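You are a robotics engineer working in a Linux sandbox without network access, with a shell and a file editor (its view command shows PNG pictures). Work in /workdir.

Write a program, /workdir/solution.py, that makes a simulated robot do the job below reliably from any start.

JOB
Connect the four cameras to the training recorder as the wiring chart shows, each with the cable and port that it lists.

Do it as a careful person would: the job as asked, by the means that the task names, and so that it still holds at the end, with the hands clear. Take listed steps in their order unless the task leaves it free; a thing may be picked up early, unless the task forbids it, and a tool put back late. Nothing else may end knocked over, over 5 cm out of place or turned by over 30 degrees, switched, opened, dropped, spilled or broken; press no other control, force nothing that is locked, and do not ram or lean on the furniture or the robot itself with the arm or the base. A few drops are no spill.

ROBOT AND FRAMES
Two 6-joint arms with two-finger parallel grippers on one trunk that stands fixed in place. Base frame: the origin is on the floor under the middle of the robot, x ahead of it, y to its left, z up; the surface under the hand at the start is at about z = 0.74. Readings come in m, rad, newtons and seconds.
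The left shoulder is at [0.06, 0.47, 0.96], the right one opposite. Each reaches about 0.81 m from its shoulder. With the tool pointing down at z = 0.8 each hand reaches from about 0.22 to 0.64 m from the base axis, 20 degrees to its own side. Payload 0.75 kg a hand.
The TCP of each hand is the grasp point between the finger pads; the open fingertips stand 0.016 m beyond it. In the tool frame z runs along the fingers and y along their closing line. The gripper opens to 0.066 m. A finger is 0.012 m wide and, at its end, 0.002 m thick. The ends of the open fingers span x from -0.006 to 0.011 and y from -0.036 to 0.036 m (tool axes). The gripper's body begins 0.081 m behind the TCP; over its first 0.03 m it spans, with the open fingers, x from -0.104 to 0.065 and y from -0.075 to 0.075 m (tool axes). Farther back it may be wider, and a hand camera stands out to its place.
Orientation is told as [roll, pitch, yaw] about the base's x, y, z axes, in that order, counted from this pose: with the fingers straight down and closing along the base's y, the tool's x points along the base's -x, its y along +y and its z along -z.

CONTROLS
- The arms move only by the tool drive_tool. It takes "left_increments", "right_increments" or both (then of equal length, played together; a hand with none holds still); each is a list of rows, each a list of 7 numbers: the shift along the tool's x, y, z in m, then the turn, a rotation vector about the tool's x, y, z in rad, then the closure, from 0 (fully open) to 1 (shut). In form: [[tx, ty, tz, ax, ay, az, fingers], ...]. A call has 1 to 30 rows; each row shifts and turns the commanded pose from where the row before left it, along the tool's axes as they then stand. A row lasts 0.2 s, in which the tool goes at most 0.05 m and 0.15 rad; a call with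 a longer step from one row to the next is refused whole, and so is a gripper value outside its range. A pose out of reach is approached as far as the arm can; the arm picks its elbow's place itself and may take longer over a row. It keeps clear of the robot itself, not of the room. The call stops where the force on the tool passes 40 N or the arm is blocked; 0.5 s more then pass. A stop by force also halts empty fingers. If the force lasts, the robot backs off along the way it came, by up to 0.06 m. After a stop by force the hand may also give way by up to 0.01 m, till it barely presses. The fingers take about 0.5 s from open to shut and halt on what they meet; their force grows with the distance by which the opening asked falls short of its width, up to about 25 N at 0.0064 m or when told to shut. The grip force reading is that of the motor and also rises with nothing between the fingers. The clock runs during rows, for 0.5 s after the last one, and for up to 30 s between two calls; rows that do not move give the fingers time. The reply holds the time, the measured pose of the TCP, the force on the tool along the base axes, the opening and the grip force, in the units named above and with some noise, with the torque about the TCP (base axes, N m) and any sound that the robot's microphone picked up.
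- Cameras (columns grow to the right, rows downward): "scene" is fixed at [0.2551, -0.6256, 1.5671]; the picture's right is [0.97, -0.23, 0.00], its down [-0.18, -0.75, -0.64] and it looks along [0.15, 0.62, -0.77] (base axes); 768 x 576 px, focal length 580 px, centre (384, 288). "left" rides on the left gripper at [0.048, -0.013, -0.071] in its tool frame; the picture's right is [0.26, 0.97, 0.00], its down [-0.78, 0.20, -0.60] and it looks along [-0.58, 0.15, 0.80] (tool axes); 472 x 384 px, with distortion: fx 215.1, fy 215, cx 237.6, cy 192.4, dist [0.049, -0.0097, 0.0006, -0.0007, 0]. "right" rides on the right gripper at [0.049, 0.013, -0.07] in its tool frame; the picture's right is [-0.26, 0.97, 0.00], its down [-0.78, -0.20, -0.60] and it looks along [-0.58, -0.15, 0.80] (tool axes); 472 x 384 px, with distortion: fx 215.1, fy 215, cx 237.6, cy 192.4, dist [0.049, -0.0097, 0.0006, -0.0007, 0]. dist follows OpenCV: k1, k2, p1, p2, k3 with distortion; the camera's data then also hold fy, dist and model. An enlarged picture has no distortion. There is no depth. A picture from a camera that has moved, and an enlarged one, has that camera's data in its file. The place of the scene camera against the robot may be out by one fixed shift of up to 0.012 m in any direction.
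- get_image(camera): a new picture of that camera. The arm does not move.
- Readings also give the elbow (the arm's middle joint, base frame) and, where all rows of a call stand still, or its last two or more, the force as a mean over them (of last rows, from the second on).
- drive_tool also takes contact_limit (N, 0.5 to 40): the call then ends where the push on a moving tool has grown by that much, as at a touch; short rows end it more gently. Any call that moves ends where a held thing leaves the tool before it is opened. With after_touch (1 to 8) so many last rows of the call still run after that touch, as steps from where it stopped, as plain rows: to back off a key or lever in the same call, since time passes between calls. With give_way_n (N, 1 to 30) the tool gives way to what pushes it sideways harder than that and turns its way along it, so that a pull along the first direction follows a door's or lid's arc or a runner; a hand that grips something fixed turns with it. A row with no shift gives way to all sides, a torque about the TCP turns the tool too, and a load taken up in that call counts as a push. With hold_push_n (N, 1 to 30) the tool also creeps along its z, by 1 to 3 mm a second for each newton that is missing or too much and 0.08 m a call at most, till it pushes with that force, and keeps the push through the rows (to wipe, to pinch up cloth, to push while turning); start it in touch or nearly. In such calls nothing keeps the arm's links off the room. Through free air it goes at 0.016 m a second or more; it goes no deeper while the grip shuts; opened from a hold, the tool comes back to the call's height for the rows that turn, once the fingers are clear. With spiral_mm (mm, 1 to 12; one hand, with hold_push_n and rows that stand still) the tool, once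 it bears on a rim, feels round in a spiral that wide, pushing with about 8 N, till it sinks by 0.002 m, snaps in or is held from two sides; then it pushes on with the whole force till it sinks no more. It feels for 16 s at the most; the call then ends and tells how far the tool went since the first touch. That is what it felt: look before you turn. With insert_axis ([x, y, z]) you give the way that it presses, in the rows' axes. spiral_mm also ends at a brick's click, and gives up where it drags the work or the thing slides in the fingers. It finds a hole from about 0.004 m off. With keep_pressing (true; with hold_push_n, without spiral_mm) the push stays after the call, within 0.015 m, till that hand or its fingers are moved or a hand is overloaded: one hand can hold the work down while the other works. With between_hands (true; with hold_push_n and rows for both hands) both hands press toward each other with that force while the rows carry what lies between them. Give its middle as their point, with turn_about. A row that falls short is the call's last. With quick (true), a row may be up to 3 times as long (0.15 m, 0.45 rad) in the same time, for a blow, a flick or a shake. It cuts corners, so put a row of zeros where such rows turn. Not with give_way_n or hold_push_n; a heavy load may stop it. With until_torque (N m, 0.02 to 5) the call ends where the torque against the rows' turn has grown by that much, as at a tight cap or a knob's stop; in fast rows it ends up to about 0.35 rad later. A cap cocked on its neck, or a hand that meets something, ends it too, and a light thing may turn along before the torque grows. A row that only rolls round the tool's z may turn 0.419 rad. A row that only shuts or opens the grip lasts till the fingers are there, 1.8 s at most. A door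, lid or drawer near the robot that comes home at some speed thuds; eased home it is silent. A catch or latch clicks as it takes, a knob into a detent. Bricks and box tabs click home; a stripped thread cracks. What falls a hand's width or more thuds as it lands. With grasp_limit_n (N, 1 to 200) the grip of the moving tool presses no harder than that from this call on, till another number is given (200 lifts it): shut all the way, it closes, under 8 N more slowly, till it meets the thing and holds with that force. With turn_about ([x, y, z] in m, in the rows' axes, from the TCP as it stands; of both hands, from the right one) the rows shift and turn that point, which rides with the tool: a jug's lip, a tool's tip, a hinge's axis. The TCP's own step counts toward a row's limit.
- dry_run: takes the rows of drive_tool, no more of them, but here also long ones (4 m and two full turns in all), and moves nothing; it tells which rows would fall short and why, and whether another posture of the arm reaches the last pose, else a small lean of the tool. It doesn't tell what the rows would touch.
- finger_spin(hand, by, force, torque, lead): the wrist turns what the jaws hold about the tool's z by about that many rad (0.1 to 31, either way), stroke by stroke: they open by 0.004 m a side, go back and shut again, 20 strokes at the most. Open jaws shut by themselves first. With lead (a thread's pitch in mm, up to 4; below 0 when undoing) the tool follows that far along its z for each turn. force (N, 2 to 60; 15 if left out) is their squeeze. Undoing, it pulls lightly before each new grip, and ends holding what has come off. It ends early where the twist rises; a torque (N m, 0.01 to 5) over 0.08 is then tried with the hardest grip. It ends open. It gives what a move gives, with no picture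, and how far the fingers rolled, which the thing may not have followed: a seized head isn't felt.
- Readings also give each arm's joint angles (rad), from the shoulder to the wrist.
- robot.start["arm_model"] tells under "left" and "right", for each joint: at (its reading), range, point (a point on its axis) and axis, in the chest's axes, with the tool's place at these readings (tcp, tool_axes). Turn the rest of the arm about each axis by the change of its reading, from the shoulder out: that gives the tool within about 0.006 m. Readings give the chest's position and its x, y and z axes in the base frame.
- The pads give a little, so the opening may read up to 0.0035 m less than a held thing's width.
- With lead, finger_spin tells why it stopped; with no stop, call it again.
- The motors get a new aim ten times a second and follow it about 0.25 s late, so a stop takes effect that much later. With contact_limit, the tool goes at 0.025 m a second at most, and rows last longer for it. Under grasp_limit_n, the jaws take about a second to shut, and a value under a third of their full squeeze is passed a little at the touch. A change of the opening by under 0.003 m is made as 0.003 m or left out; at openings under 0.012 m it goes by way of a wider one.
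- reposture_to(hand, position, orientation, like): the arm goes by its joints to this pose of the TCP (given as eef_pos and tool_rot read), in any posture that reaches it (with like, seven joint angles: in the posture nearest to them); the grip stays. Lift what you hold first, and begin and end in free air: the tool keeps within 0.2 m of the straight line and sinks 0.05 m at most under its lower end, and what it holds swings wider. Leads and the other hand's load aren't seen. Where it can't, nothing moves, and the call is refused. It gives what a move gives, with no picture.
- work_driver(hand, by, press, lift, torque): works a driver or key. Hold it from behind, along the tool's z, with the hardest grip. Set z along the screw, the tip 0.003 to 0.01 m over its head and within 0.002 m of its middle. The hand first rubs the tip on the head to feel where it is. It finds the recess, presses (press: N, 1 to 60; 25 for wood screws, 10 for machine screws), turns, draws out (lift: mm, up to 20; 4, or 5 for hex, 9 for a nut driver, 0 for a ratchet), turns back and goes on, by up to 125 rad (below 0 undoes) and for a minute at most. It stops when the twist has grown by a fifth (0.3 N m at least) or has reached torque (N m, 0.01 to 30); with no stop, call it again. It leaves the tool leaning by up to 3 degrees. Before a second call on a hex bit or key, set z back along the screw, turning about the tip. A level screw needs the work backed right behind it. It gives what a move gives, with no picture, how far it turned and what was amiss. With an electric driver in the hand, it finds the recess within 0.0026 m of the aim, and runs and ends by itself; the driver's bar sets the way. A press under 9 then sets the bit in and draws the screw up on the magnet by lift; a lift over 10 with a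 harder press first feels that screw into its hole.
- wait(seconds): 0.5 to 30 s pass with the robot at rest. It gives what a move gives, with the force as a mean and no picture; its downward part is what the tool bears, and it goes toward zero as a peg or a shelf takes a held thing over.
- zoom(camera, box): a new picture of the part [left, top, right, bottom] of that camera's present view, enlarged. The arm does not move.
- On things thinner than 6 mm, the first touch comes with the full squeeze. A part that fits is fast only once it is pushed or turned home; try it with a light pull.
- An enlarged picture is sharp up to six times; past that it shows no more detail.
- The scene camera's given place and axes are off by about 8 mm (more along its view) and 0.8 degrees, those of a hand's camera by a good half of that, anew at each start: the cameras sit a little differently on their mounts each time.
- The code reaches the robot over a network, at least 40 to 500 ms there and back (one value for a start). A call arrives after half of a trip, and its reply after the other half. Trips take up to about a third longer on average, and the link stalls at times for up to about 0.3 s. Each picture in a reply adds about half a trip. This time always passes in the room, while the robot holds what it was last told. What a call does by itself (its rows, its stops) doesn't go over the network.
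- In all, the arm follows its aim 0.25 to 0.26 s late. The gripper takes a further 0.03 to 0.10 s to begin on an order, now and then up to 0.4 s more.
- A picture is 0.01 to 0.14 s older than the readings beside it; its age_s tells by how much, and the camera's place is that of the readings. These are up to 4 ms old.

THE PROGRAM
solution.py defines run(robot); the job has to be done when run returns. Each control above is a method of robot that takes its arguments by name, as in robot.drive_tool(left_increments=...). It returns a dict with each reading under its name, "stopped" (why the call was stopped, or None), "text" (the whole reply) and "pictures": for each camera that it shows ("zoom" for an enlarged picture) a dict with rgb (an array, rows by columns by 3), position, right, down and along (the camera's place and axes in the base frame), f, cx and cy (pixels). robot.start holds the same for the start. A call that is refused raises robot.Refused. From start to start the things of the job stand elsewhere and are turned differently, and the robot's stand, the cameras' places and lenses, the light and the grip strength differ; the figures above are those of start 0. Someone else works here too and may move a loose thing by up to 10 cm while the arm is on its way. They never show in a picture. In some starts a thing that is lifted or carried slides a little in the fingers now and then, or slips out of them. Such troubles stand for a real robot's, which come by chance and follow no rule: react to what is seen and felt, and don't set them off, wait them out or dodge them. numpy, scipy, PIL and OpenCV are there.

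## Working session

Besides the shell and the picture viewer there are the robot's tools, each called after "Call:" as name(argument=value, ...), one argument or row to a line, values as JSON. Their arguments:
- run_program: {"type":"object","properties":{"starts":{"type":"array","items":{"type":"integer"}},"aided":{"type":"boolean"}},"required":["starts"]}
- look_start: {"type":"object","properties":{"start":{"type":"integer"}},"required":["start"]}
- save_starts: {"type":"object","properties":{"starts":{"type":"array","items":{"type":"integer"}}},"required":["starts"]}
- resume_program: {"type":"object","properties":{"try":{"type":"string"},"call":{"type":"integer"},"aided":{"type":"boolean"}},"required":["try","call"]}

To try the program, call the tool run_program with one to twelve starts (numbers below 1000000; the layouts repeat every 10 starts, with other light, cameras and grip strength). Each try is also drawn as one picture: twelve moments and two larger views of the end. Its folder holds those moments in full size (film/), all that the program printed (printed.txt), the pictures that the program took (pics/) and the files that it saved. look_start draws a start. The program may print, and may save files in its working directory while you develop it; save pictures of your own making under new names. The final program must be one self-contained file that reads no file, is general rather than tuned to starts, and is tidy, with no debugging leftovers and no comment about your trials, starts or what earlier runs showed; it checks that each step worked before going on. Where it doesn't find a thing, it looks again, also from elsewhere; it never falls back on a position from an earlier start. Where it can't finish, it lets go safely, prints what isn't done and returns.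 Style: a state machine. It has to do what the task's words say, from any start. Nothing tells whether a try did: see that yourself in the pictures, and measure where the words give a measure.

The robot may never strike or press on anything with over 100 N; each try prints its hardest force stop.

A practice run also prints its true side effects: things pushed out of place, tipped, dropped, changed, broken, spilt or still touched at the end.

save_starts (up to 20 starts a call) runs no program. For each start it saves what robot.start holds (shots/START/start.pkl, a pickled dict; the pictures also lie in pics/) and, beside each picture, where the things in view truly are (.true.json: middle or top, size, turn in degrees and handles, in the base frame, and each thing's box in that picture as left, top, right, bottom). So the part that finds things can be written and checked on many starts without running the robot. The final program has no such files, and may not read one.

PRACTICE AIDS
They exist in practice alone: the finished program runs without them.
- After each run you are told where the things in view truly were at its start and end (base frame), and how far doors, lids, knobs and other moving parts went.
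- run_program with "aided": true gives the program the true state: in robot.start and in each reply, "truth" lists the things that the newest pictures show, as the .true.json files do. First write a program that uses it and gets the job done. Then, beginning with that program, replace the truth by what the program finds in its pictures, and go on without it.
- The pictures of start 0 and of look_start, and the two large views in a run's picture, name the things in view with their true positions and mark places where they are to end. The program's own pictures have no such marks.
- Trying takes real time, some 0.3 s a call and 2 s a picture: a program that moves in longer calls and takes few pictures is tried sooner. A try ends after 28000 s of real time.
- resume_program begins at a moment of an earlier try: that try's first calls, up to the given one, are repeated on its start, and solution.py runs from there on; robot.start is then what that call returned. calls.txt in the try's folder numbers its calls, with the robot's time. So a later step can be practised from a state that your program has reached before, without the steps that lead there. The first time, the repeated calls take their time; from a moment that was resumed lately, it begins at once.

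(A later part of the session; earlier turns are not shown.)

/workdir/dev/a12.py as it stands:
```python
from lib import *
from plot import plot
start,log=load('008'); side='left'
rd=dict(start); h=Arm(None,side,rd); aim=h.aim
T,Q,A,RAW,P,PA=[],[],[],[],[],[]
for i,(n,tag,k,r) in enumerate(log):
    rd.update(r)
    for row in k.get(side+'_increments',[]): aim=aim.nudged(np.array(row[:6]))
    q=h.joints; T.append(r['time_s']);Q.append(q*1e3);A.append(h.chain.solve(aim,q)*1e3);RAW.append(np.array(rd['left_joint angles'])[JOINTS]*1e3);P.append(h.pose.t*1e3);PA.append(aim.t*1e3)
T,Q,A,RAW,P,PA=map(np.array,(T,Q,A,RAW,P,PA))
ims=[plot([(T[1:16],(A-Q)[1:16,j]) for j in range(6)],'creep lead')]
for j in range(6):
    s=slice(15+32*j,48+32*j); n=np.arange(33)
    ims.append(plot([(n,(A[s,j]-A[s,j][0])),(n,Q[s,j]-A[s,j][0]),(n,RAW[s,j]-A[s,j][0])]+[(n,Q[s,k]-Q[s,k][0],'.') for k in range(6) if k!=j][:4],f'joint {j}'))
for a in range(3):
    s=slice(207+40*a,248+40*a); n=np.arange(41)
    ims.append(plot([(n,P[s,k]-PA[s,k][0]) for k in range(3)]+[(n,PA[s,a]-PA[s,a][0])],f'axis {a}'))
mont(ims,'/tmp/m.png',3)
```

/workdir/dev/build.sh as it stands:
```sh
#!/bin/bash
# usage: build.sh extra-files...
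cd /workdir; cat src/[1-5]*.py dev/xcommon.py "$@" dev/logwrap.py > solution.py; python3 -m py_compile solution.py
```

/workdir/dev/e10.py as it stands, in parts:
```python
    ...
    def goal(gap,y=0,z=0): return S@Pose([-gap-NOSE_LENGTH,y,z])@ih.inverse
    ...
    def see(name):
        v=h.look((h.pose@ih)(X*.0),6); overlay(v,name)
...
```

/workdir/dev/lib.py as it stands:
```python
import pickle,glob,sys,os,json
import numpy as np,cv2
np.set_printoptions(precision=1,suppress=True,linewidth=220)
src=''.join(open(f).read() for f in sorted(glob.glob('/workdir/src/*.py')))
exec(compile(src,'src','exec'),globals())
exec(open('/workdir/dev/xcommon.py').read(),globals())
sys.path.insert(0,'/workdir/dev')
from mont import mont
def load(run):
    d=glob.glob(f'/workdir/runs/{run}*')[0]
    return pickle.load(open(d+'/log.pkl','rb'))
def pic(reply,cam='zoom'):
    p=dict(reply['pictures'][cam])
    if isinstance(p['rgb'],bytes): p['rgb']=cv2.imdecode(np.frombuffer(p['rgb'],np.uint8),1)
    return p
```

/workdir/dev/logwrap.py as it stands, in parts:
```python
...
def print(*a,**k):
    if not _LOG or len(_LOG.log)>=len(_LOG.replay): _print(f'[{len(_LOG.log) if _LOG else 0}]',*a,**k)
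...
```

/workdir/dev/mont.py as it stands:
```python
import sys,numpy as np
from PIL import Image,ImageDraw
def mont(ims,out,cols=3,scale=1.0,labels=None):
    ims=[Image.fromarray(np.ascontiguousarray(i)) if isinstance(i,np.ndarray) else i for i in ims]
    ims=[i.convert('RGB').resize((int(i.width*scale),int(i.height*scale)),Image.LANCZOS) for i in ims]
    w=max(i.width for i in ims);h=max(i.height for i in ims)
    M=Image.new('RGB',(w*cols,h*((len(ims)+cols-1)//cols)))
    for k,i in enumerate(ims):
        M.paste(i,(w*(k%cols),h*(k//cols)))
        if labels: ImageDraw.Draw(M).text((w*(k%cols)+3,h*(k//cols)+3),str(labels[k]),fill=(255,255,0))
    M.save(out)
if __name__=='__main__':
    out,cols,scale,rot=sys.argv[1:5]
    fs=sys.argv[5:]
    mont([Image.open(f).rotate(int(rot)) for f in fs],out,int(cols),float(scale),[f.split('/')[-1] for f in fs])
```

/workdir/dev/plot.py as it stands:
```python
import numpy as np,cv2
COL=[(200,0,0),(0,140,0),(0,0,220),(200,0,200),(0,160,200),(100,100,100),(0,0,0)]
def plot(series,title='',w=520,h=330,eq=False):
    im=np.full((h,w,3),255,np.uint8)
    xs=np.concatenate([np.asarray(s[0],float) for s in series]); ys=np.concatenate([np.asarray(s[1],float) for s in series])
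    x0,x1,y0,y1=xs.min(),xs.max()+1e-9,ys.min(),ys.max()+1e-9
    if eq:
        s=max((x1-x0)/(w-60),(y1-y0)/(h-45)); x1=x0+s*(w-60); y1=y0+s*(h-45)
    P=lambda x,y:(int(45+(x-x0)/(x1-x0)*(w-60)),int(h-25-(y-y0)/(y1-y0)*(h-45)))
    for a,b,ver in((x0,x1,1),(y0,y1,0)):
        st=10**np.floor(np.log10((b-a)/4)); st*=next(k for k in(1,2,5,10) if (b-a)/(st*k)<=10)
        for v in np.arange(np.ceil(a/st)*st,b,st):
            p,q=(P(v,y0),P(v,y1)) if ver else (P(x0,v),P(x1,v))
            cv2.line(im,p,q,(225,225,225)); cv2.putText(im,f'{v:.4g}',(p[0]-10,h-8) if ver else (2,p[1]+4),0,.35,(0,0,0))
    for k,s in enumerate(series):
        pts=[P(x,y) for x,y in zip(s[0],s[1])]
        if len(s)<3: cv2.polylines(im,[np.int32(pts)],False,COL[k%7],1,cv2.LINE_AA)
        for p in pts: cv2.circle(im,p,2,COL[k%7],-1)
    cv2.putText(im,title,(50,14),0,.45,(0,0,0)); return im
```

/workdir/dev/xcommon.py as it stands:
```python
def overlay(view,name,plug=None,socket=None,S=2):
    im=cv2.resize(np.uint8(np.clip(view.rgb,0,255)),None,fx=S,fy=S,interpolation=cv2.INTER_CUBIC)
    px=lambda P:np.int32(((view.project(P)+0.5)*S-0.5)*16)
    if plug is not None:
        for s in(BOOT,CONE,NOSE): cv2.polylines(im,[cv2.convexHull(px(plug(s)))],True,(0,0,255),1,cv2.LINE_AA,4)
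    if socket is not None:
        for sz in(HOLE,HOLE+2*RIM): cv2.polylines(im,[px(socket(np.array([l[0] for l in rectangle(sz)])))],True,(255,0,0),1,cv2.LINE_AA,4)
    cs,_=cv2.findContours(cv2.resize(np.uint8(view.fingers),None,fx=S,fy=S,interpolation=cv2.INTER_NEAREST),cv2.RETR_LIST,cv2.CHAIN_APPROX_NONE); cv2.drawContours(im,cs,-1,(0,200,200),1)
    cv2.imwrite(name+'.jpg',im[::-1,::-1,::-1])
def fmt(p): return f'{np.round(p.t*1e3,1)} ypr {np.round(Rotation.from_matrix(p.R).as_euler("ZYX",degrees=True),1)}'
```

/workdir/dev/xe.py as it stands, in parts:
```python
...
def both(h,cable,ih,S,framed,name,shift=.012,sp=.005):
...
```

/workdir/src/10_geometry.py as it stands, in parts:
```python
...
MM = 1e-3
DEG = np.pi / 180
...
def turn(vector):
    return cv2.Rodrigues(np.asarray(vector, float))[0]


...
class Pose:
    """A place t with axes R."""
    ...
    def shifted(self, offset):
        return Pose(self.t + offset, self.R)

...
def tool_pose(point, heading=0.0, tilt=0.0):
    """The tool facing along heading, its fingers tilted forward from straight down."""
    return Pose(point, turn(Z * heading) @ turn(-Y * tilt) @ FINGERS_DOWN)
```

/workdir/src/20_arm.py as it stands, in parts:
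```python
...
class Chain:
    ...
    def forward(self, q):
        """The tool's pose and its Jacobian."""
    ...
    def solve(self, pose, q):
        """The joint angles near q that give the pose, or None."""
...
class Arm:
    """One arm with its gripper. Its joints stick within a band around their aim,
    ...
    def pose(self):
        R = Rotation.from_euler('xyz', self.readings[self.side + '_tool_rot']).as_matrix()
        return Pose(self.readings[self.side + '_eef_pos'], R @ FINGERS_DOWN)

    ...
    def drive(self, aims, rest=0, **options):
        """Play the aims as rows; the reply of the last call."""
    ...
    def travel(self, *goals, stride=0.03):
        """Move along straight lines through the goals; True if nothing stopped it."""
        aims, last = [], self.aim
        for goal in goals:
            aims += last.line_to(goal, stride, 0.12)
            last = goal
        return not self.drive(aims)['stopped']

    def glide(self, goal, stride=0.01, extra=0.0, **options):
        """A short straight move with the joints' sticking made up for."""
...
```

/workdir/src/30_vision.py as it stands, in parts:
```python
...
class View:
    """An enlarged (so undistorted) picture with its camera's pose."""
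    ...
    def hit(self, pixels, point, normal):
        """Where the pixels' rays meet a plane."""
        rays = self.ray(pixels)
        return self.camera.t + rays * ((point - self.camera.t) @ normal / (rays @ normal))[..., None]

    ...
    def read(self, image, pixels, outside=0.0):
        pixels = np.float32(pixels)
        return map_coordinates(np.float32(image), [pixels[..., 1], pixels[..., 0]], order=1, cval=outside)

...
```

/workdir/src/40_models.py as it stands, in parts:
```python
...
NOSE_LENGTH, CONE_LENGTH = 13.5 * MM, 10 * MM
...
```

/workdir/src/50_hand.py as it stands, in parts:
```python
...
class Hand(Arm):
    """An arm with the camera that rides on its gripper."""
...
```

View /tmp/m.png

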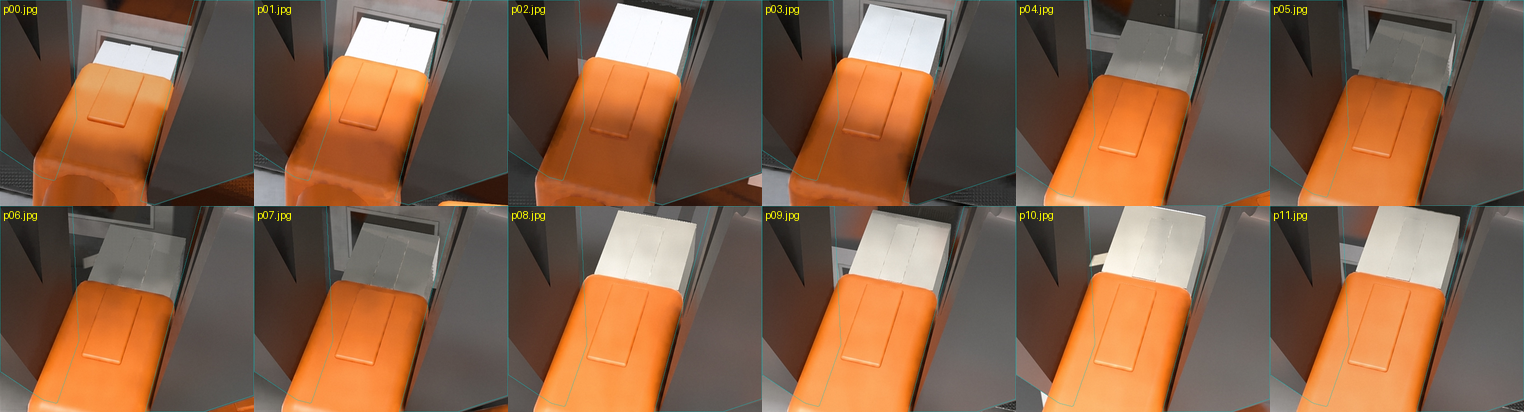

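```bash
cd /workdir; cat > dev/e13.py <<'E'
def run(robot):
    rd=dict(robot.start); L,R=Hand(robot,'left',rd),Hand(robot,'right',rd); h=L
    R.travel(tool_pose([.3,-.45,1.08]))
    h.travel(tool_pose([.40,.0,.83],0,25*DEG))
    for s in (.5,.5,.5,.5,1,1,1,1,2,2,4,4,8,8): rd.update(robot.wait(seconds=s))
    qa=h.chain.solve(h.aim,h.joints); e=np.eye(6)
    for j in range(6):
        st=.005 if j==1 else .002
        for way,n in ((1,8),(-1,16),(1,8)):
            for _ in range(n):
                qa[j]+=way*st; h.drive([h.chain.forward(qa-e[1]*(way*.012 if j==1 else .012))[0],h.chain.forward(qa)[0]],rest=1)
    for ax,name in ((X,'x'),(Y,'y'),(Z,'z')):
        for way,n in ((1,20),(-1,20)):
            for _ in range(n): h.drive([h.aim.shifted(ax*way*.2*MM)],rest=1)
E
dev/build.sh dev/e13.py; sed -i "s/load('008')/load(sys.argv[1])/" dev/a12.py
```

```text
(no output)
```

Call:
run_program(
  starts=[0],
)

```text
start 0: the program ran to its end; ended at 421 s after 328 calls; force stops 0; side effects: none; picture: runs/015_start0/film.png
truly, at the start (base frame, m): red network cable middle [0.344, 0.314, 0.743]; red plug middle [0.255, 0.158, 0.745], turned 163.0 degrees; red plug middle [0.3, 0.13, 0.745], turned 163.0 degrees; green network cable middle [0.372, -0.231, 0.743]; green plug middle [0.349, -0.048, 0.745], turned -2.0 degrees; green plug middle [0.397, -0.049, 0.745], turned -2.0 degrees; orange network cable middle [0.412, 0.3, 0.745]; orange plug middle [0.391, 0.109, 0.745], turned 179.0 degrees; orange plug middle [0.431, 0.128, 0.745], turned 174.0 degrees; purple network cable middle [0.288, -0.235, 0.743]; purple plug middle [0.254, -0.055, 0.745], turned 4.0 degrees; purple plug middle [0.302, -0.051, 0.745], turned 4.0 degrees
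truly, at the end (base frame, m): red network cable middle [0.344, 0.314, 0.743]; red plug middle [0.255, 0.158, 0.745], turned 163.0 degrees; red plug middle [0.3, 0.13, 0.745], turned 163.0 degrees; green network cable middle [0.372, -0.231, 0.743]; green plug middle [0.349, -0.048, 0.745], turned -2.0 degrees; green plug middle [0.397, -0.049, 0.745], turned -2.0 degrees; orange network cable middle [0.412, 0.3, 0.745]; orange plug middle [0.391, 0.109, 0.745], turned 179.0 degrees; orange plug middle [0.431, 0.128, 0.745], turned 174.0 degrees; purple network cable middle [0.288, -0.235, 0.743]; purple plug middle [0.302, -0.051, 0.745], turned 4.0 degrees; teal t-shirt middle [0.321, -0.786, 0.786], its own corners (two of the hem, then the upper outer ends) [[0.364, -0.688, 0.742], [0.345, -0.72, 0.741], [0.281, -0.69, 0.771], [0.296, -0.69, 0.744]], the middle of its top edge [0.3, -0.845, 0.819], 12% lying open
```

```bash
cd /workdir/dev; python3 a12.py 015
```

```text
(no output)
```

View /tmp/m.png

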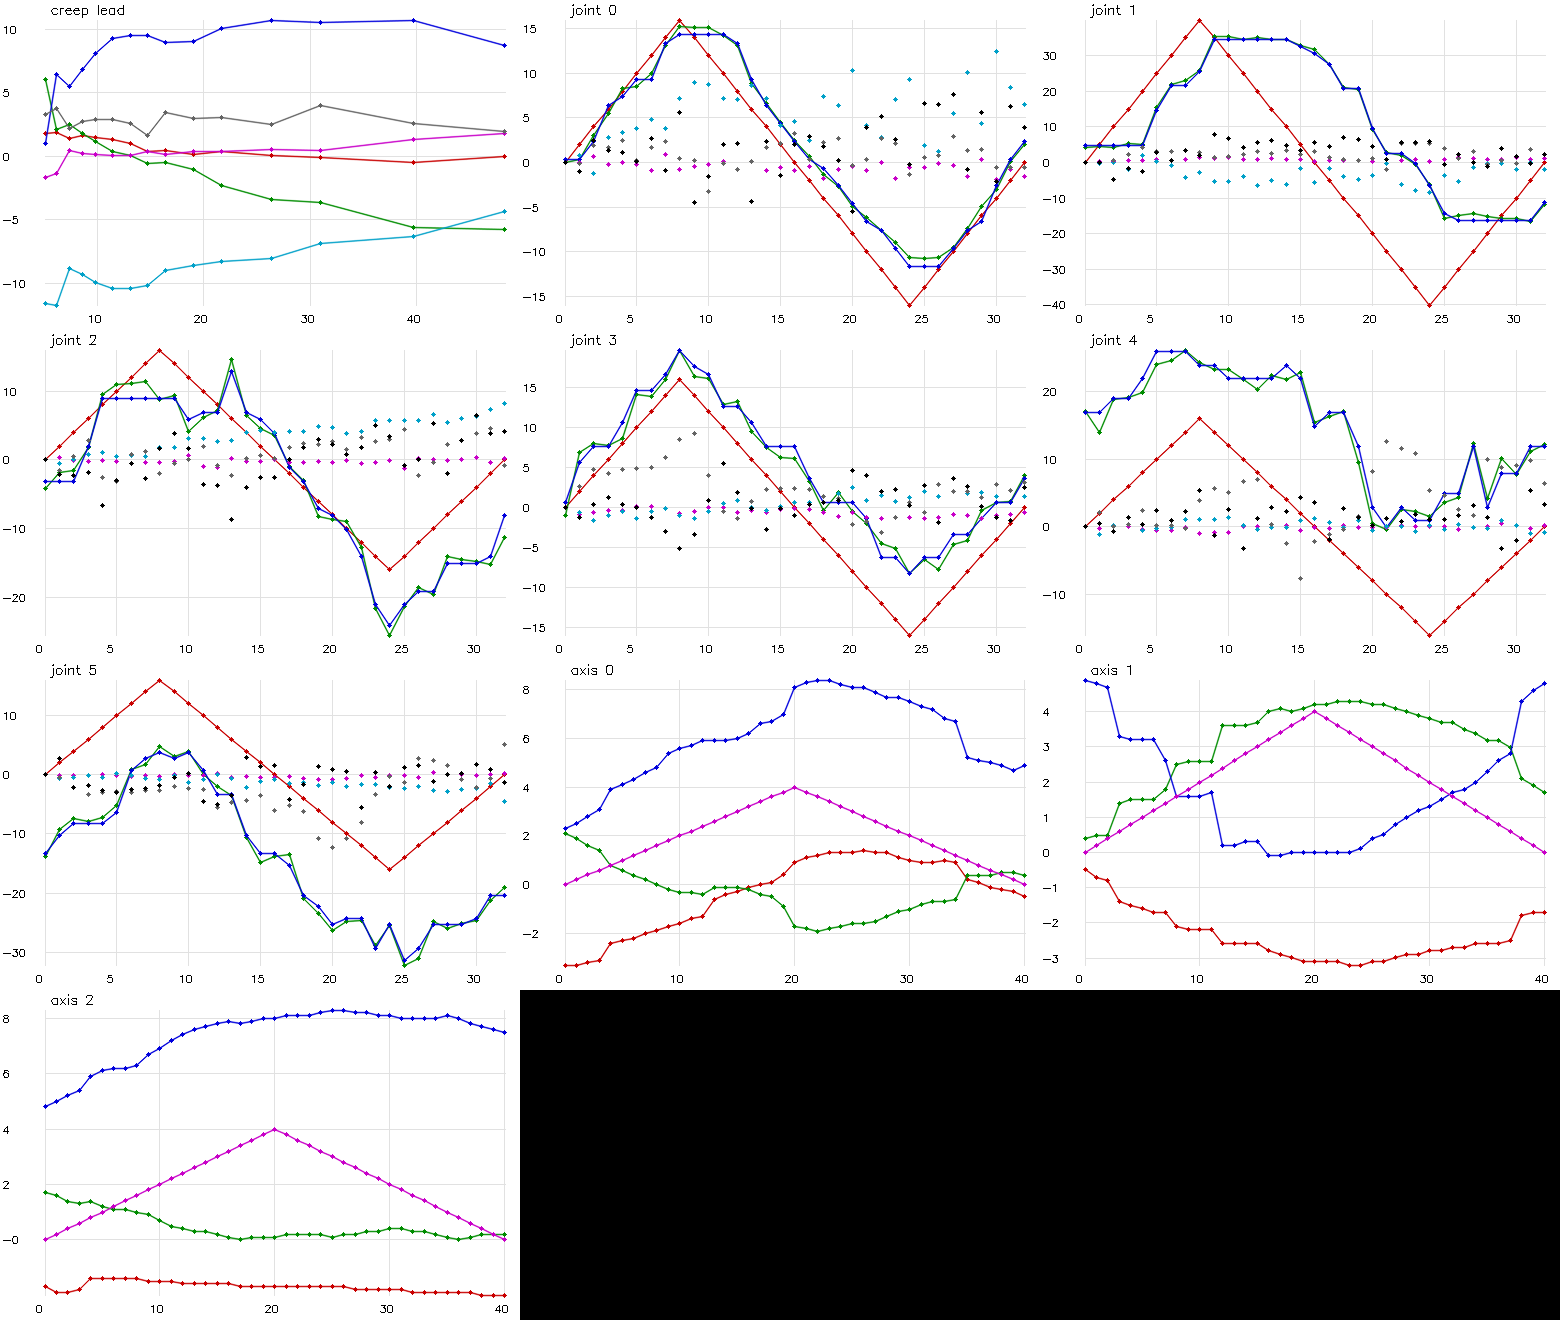

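```bash
cd /workdir; python3 - <<'E'
s=open('/workdir/dev/e10.py').read().split("    F=0\n")[0]
s="REPLAY=('012',39)\n"+s+'''
    S=S@Pose([.001,0,-.0007])
    def follow(poses,F):
        lead=h.lead; q=h.joints; aims=[]; J=h.chain.forward(q)[1]; f=S.R[:,0]*F
        ex=J.T@np.r_[f,np.cross(h.pose.R@ih(X*NOSE_LENGTH),f)]/K
        lead=np.clip(lead-follow.ex,h.centre-h.band/2,h.centre+h.band/2)
        for p in poses:
            a=h.chain.solve(p,q); lead=np.where(abs(a-q)>1e-4,h.centre+np.sign(a-q)*h.band/2,lead); q=a
            aims.append(h.chain.forward(q+lead+ex)[0])
        follow.ex=ex
        return h.drive(aims,rest=1)
    rng=np.random.default_rng(1)
    for k in range(14):
        y,z=rng.uniform(-1,1,2)*MM*(k>1)
        follow.ex=np.zeros(6); F=(3,5)[k%2]
        for gap in (.012,.007,.004,.002): h.glide(goal(gap,y,z))
        out=[np.round(tip().t*1e3,1)]
        follow([goal(.001,y,z),goal(0,y,z),goal(0,y,z)],F); out.append(np.round(tip().t*1e3,1)); see(f'p{k:02d}')
        for way in (1,-1,1,-1):
            if tip().t[0]>.002: break
            pts=[]; ys=np.linspace(-1.8,1.8,24)*MM*way
            for i in range(24): pts.append(goal(0,y+ys[i],z+MM*1.5*(-.9,1,1,.9,-1,-1)[i%6]))
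            follow(pts+[goal(0,y,z)]*2,F); out.append(np.round(tip().t*1e3,1))
        print('trial',k,'F',F,np.round(np.array([y,z])*1e3,1),*out)
        see(f'q{k:02d}')
        follow([h.pose]*2,0)
        h.glide(h.pose.shifted(-S.R[:,0]*.015))
        if tip().t[0]>-.002: print('stuck',fmt(tip())); h.glide(h.pose.shifted(-S.R[:,0]*.02))
        h.glide(goal(.02,-.004,-.003)); ih,_=both(h,cable,ih,S,True,f'r{k}',.004,.002) if k%4==3 else (ih,0)
'''
open('/workdir/dev/e14.py','w').write(s)
E
dev/build.sh dev/xe.py dev/e14.py
```

```text
(no output)
```

Call:
resume_program(
  try="runs/012_start0",
  call=39,
)

```text
start 0: the program ran to its end; ended at 344 s after 165 calls; force stops 0; side effects: cw orange cable a is still touched; picture: runs/016_start0/film.png
truly, at the start (base frame, m): red network cable middle [0.344, 0.314, 0.743]; red plug middle [0.255, 0.158, 0.745], turned 163.0 degrees; red plug middle [0.3, 0.13, 0.745], turned 163.0 degrees; green network cable middle [0.372, -0.231, 0.743]; green plug middle [0.349, -0.048, 0.745], turned -2.0 degrees; green plug middle [0.397, -0.049, 0.745], turned -2.0 degrees; orange network cable middle [0.412, 0.3, 0.745]; orange plug middle [0.391, 0.109, 0.745], turned 179.0 degrees; orange plug middle [0.431, 0.128, 0.745], turned 174.0 degrees; purple network cable middle [0.288, -0.235, 0.743]; purple plug middle [0.254, -0.055, 0.745], turned 4.0 degrees; purple plug middle [0.302, -0.051, 0.745], turned 4.0 degrees
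truly, at the end (base frame, m): red network cable middle [0.34, 0.315, 0.743]; red plug middle [0.247, 0.161, 0.745], turned 159.0 degrees; red plug middle [0.261, 0.15, 0.745], turned 144.0 degrees; green network cable middle [0.372, -0.231, 0.743]; green plug middle [0.349, -0.048, 0.745], turned -2.0 degrees; green plug middle [0.397, -0.049, 0.745], turned -2.0 degrees; orange network cable middle [0.339, 0.13, 0.75]; orange plug middle [0.425, 0.011, 0.768], turned -90.0 degrees; orange plug middle [0.454, -0.017, 0.745], turned -160.0 degrees; purple network cable middle [0.288, -0.235, 0.743]; purple plug middle [0.302, -0.051, 0.745], turned 4.0 degrees; teal t-shirt middle [0.321, -0.786, 0.786], its own corners (two of the hem, then the upper outer ends) [[0.364, -0.688, 0.742], [0.345, -0.72, 0.741], [0.281, -0.69, 0.771], [0.296, -0.69, 0.744]], the middle of its top edge [0.3, -0.845, 0.819], 12% lying open
[39] c0 plug 110 0.8 [-0.5 -0.1  0. ] ypr [-0.3  0.6 -0.1] | sock 0.62 62 1.0 [463.8   6.8 774.7] ypr [-1.7 -1.3 -0.6] | tip [-2.9 -0.1  1.9] ypr [ 0.1  0.1 -0.2]
[47] trial 0 F 3 [0. 0.] [-2.4  1.3 -3. ] [-1.6  0.8 -1.5] [1.8 0.4 0.7] [2.1 0.2 1.3]
[60] trial 1 F 5 [-0.  0.] [-2.8  2.2 -2.7] [-1.2  0.2 -2.4] [-1.4  1.1 -3. ] [-1.1 -1.5 -1.4] [4.5 0.6 1.3]
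[74] trial 2 F 3 [-0.4 -0.2] [-2.8  0.2 -1.9] [-1.3  0.8 -1.1] [-1.4 -1.4 -1.6] [-1.2 -1.3 -1.2] [1.3 0.2 1.1] [1.9 0.2 1.2]
[85] trial 3 F 5 [ 0.7 -0.2] [-2.3  1.3 -0.4] [1.6 0.4 1. ] [3.5 0.5 1.2]
[90] r3 plug 73 0.64 [-0.1 -0.2 -0.2] ypr [-1.5 -2.9 -0.5] | sock 0.95 95 1.0 [462.6   6.  775.2] ypr [-1.6 -1.4 -0.6] | tip [-18.6  -5.4   1.3] ypr [-1.2 -3.8 -0.9]
[97] trial 4 F 3 [ 0.1 -0.9] [-1.3  0.3  0.3] [0.8 0.7 0.9] [3.  0.2 1.7]
[108] trial 5 F 5 [0.5 0.1] [-1.5 -0.1  0.6] [0.8 0.9 0.8] [3.5 0.2 1.8]
[118] trial 6 F 3 [-0.3  0.6] [-2.3  0.9 -1.2] [2.  0.2 1.7]
[129] trial 7 F 5 [-0.4 -0.1] [-0.7 -2.7  2. ] [-0.2 -1.  -0.5] [2.6 0.3 1.5]
[134] r7 plug 103 0.99 [-0.4 -0.  -0.1] ypr [-0.4  0.6 -0.2] | sock 0.93 117 1.0 [463.1   6.2 775.1] ypr [-1.7 -1.3 -0.7] | tip [-22.   -1.4  -5.3] ypr [1.  3.4 0.6]
[142] trial 8 F 3 [-0.7 -0.2] [-1.4 -0.2 -1.5] [-1.4 -0.6 -1.4] [1.4 0.2 0.8] [2.4 0.2 0.5]
[153] trial 9 F 5 [-0.6 -0.5] [-2.2 -0.  -1. ] [ 0.   0.7 -0. ] [3.4 0.5 0.3]
[164] trial 10 F 3 [ 0.5 -0.4] [-2.1  0.2 -0.6] [-0.3  1.2 -0.1] [2.3 0.5 0.4]
[175] trial 11 F 5 [-0.  1.] [-2.8  1.3  0.7] [1.5 0.5 0.5] [3.9 0.4 0.6]
[180] r11 plug 103 0.95 [-0.7 -0.1  0.1] ypr [-0.3  0.7 -0.1] | sock 0.94 115 1.0 [462.3   6.  775.2] ypr [-1.7 -1.2 -0.7] | tip [-18.4  -4.1  -3.7] ypr [-0.1 -0.1 -0.1]
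[189] trial 12 F 3 [0.9 0.4] [-4.   4.1 -4.9] [-1.6  2.6 -2.9] [0.6 0.4 0.8] [1.9 0.3 1.9] [2.4 0.6 2. ]
[200] trial 13 F 5 [ 0.1 -0.4] [-1.5  0.4 -0.4] [-0.5 -0.2  0.7] [4.6 0.1 1.8]
```

```bash
cd /workdir; grep -v stopped runs/016*/printed.txt | cut -c1-200 | head -10;  python3 dev/mont.py /tmp/m.png 7 0.235 0 runs/016_start0/p*.jpg runs/016_start0/q*.jpg
```

```text
[39] c0 plug 110 0.8 [-0.5 -0.1  0. ] ypr [-0.3  0.6 -0.1] | sock 0.62 62 1.0 [463.8   6.8 774.7] ypr [-1.7 -1.3 -0.6] | tip [-2.9 -0.1  1.9] ypr [ 0.1  0.1 -0.2]
[47] trial 0 F 3 [0. 0.] [-2.4  1.3 -3. ] [-1.6  0.8 -1.5] [1.8 0.4 0.7] [2.1 0.2 1.3]
[60] trial 1 F 5 [-0.  0.] [-2.8  2.2 -2.7] [-1.2  0.2 -2.4] [-1.4  1.1 -3. ] [-1.1 -1.5 -1.4] [4.5 0.6 1.3]
[74] trial 2 F 3 [-0.4 -0.2] [-2.8  0.2 -1.9] [-1.3  0.8 -1.1] [-1.4 -1.4 -1.6] [-1.2 -1.3 -1.2] [1.3 0.2 1.1] [1.9 0.2 1.2]
[85] trial 3 F 5 [ 0.7 -0.2] [-2.3  1.3 -0.4] [1.6 0.4 1. ] [3.5 0.5 1.2]
[90] r3 plug 73 0.64 [-0.1 -0.2 -0.2] ypr [-1.5 -2.9 -0.5] | sock 0.95 95 1.0 [462.6   6.  775.2] ypr [-1.6 -1.4 -0.6] | tip [-18.6  -5.4   1.3] ypr [-1.2 -3.8 -0.9]
[97] trial 4 F 3 [ 0.1 -0.9] [-1.3  0.3  0.3] [0.8 0.7 0.9] [3.  0.2 1.7]
[108] trial 5 F 5 [0.5 0.1] [-1.5 -0.1  0.6] [0.8 0.9 0.8] [3.5 0.2 1.8]
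[118] trial 6 F 3 [-0.3  0.6] [-2.3  0.9 -1.2] [2.  0.2 1.7]
[129] trial 7 F 5 [-0.4 -0.1] [-0.7 -2.7  2. ] [-0.2 -1.  -0.5] [2.6 0.3 1.5]
```

View /tmp/m.png

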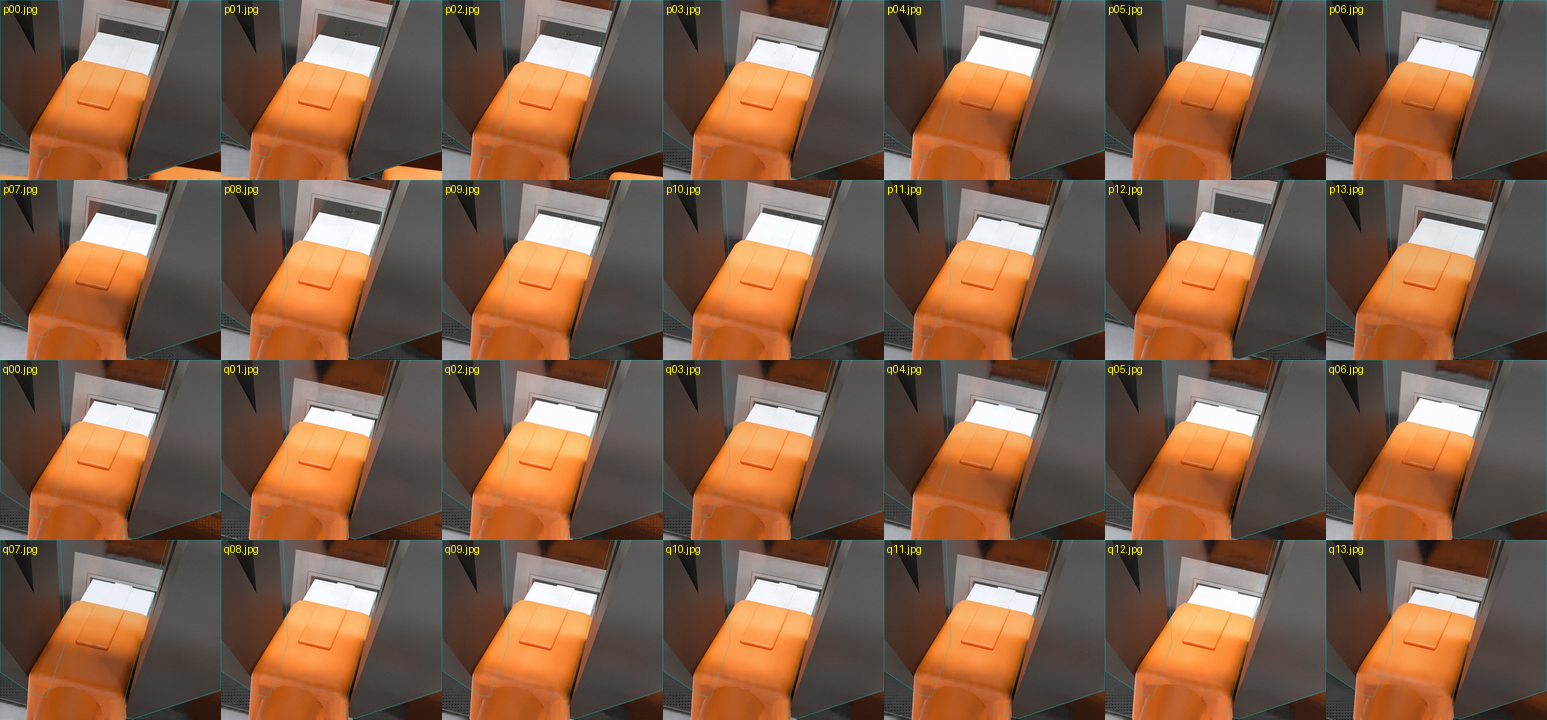

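```bash
cd /workdir/dev; cat > a17.py <<'E'
from lib import *
np.set_printoptions(precision=4)
for s in (0,5):
  st=pickle.load(open(f'../shots/{s}/start.pkl','rb'))
  for side in('left','right'):
    c=Arm(None,side,dict(st)).chain
    R,t=np.eye(3),np.zeros(3); A=[];P=[]
    for axis,point,angle in zip(c.axes,c.points,-c.zero):
        A.append(R@axis);P.append(R@point+t); j=turn(axis*angle); t,R=t+R@(point-j@point),R@j
    if s==0 or side=='left': print(side,'\n',np.c_[A,P,c.limits]); T=c.forward(np.zeros(6))[0]; print(T.t,T.R.ravel())
st=pickle.load(open(f'../shots/0/start.pkl','rb')); v=View(st['pictures']['scene'])
e=v.hit([[445,117],[690,576]],np.array([0,0,.74]),Z); print(e)
print(v.hit([[555,11],[718,193],[628,343],[518,164]],np.array([e[:,0].mean()+.01,0,0]),X))
E
python3 a17.py; grep -h -i -m3 -A6 "dry" ../runs/00[3-6]*/printed.txt | cut -c1-330 | head -20; python3 - <<'E'
import pickle,glob
for r in ('003','004','005','006'):
    L=pickle.load(open(glob.glob(f'/workdir/runs/{r}*')[0]+'/log.pkl','rb'))
    n=0
    for e in L:
        if e[0]=='dry_run' and n<2: print(r,{k:v for k,v in e[3].items() if k!='pictures'}); n+=1
E
```

```text
left 
 [[ 0.      0.     -1.      0.06    0.4701  0.9121 -3.0543  3.0543]
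 [ 0.      1.      0.      0.06    0.4701  0.9601 -1.8151  1.2217]
 [ 0.      1.      0.      0.1196  0.4701  1.2601  0.0349  3.1067]
 [ 0.      0.     -1.      0.1195  0.4701  1.46   -3.0543  3.0543]
 [ 0.      1.      0.      0.1196  0.4701  1.56   -1.8326  2.1991]
 [-0.      0.     -1.      0.1195  0.4701  1.6647 -3.0543  3.0543]]
[0.1195 0.4701 1.7597] [ 1.      0.0008 -0.0008 -0.0008  1.     -0.      0.0008  0.      1.    ]
right 
 [[ 0.      0.      1.      0.06   -0.4699  0.912  -3.0543  3.0543]
 [ 0.      1.      0.      0.06   -0.4699  0.9601 -1.8151  1.2217]
 [ 0.      1.     -0.      0.1196 -0.47    1.2601  0.0349  3.1067]
 [ 0.0001 -0.0001  1.      0.1196 -0.4699  1.4602 -3.0543  3.0543]
 [-0.      1.      0.0001  0.1196 -0.47    1.5601 -1.8326  2.1991]
 [ 0.0001 -0.0001  1.      0.1197 -0.4699  1.6648 -3.0543  3.0543]]
[ 0.1196 -0.4699  1.7599] [ 1.     -0.0009 -0.0007  0.0009  1.     -0.0001  0.0007  0.0001  1.    ]
left 
 [[ 0.      0.     -1.      0.06    0.4699  0.9119 -3.0543  3.0543]
 [-0.      1.      0.      0.06    0.4699  0.9599 -1.8151  1.2217]
 [-0.      1.      0.      0.1196  0.4699  1.2599  0.0349  3.1067]
 [-0.     -0.     -1.      0.1195  0.4698  1.4599 -3.0543  3.0543]
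 [ 0.      1.     -0.      0.1196  0.4699  1.5599 -1.8326  2.1991]
 [-0.     -0.0001 -1.      0.1196  0.4699  1.6646 -3.0543  3.0543]]
[0.1195 0.47   1.7596] [ 1.      0.0008 -0.0008 -0.0008  1.      0.0001  0.0008 -0.0001  1.    ]
[[ 0.6817  0.5259  0.74  ]
 [ 0.69   -0.5322  0.74  ]]
[[ 0.6958  0.1459  1.1687]
 [ 0.6958 -0.2618  1.1671]
 [ 0.6958 -0.2585  0.8868]
 [ 0.6958  0.1538  0.8825]]
17 dry_run  real 0.2 t None None []
left hand would fall short: row 6, 7, 8, 9 (row 6: the arm would meet the robot's body; short by 0.006 m and 0.0 rad; no clear posture reaches the last pose from here)
18 wait  real 0.5 t 21.1 None []
time_s: 21.1
left_eef_pos: [0.391, 0.1263, 0.7964]
left_tool_rot: [0.007, -0.536, -1.579]
left_ft_force: [-0.5, 1.1, 4.4]
003 {'stopped': None, 'text': "left hand would fall short: row 6, 7, 8, 9 (row 6: the arm would meet the robot's body; short by 0.006 m and 0.0 rad; no clear posture reaches the last pose from here)", 'left hand would fall short': "row 6, 7, 8, 9 (row 6: the arm would meet the robot's body; short by 0.006 m and 0.0 rad; no clear posture reaches the last pose from here)", 'truth': [{'name': 'red network cable', 'centre': [0.344, 0.314, 0.743], 'corners': [[0.262, 0.18, 0.745], [0.306, 0.153, 0.745], [0.422, 0.427, 0.742], [0.379, 0.443, 0.742]], 'top_z': 0.745}, {'name': 'red plug', 'centre': [0.255, 0.158, 0.745], 'size': [0.014, 0.011, 0.047], 'yaw': 163.0, 'tilt': 90, 'foot_top_z': [0.74, 0.751]}, {'name': 'red plug', 'centre': [0.3, 0.13, 0.745], 'size': [0.014, 0.011, 0.047], 'yaw': 163.0, 'tilt': 90, 'foot_top_z': [0.74, 0.751]}, {'name': 'green network cable', 'centre': [0.372, -0.231, 0.743], 'corners': [[0.349, -0.071, 0.745], [0.354, -0.369, 0.742], [0.4, -0.37, 0.742], [0.397, -0.073, 0.745]], 'top_z': 0.745}, {'name': 'green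 plug', 'centre': [0.349, -0.048, 0.745], 'size': [0.014, 0.011, 0.047], 'yaw': -2.0, 'tilt': 90, 'foot_top_z': [0.74, 0.751]}, {'name': 'green plug', 'centre': [0.397, -0.049, 0.745], 'size': [0.014, 0.011, 0.047], 'yaw': -2.0, 'tilt': 90, 'foot_top_z': [0.74, 0.751]}, {'name': 'orange network cable', 'centre': [0.412, 0.3, 0.745], 'corners': [[0.382, 0.438, 0.748], [0.392, 0.133, 0.745], [0.434, 0.151, 0.745], [0.42, 0.438, 0.746]], 'top_z': 0.748}, {'name': 'orange plug', 'centre': [0.391, 0.109, 0.745], 'size': [0.014, 0.011, 0.047], 'yaw': 179.0, 'tilt': 90, 'foot_top_z': [0.74, 0.751]}, {'name': 'orange plug', 'centre': [0.431, 0.128, 0.745], 'size': [0.014, 0.011, 0.047], 'yaw': 174.0, 'tilt': 90, 'foot_top_z': [0.74, 0.751]}, {'name': 'purple network cable', 'centre': [0.288, -0.235, 0.743], 'corners': [[0.256, -0.078, 0.745], [0.274, -0.376, 0.742], [0.319, -0.371, 0.742], [0.304, -0.075, 0.745]], 'top_z': 0.745}, {'name': 'purple plug', 'centre': [0.254, -0.055, 0.745], 'size': [0.014, 0.011, 0.047], 'yaw': 4.0, 'tilt': 90, 'foot_top_z': [0.74, 0.751]}, {'name': 'purple plug', 'centre': [0.302, -0.051, 0.745], 'size': [0.014, 0.011, 0.047], 'yaw': 4.0, 'tilt': 90, 'foot_top_z': [0.74, 0.751]}]}
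```

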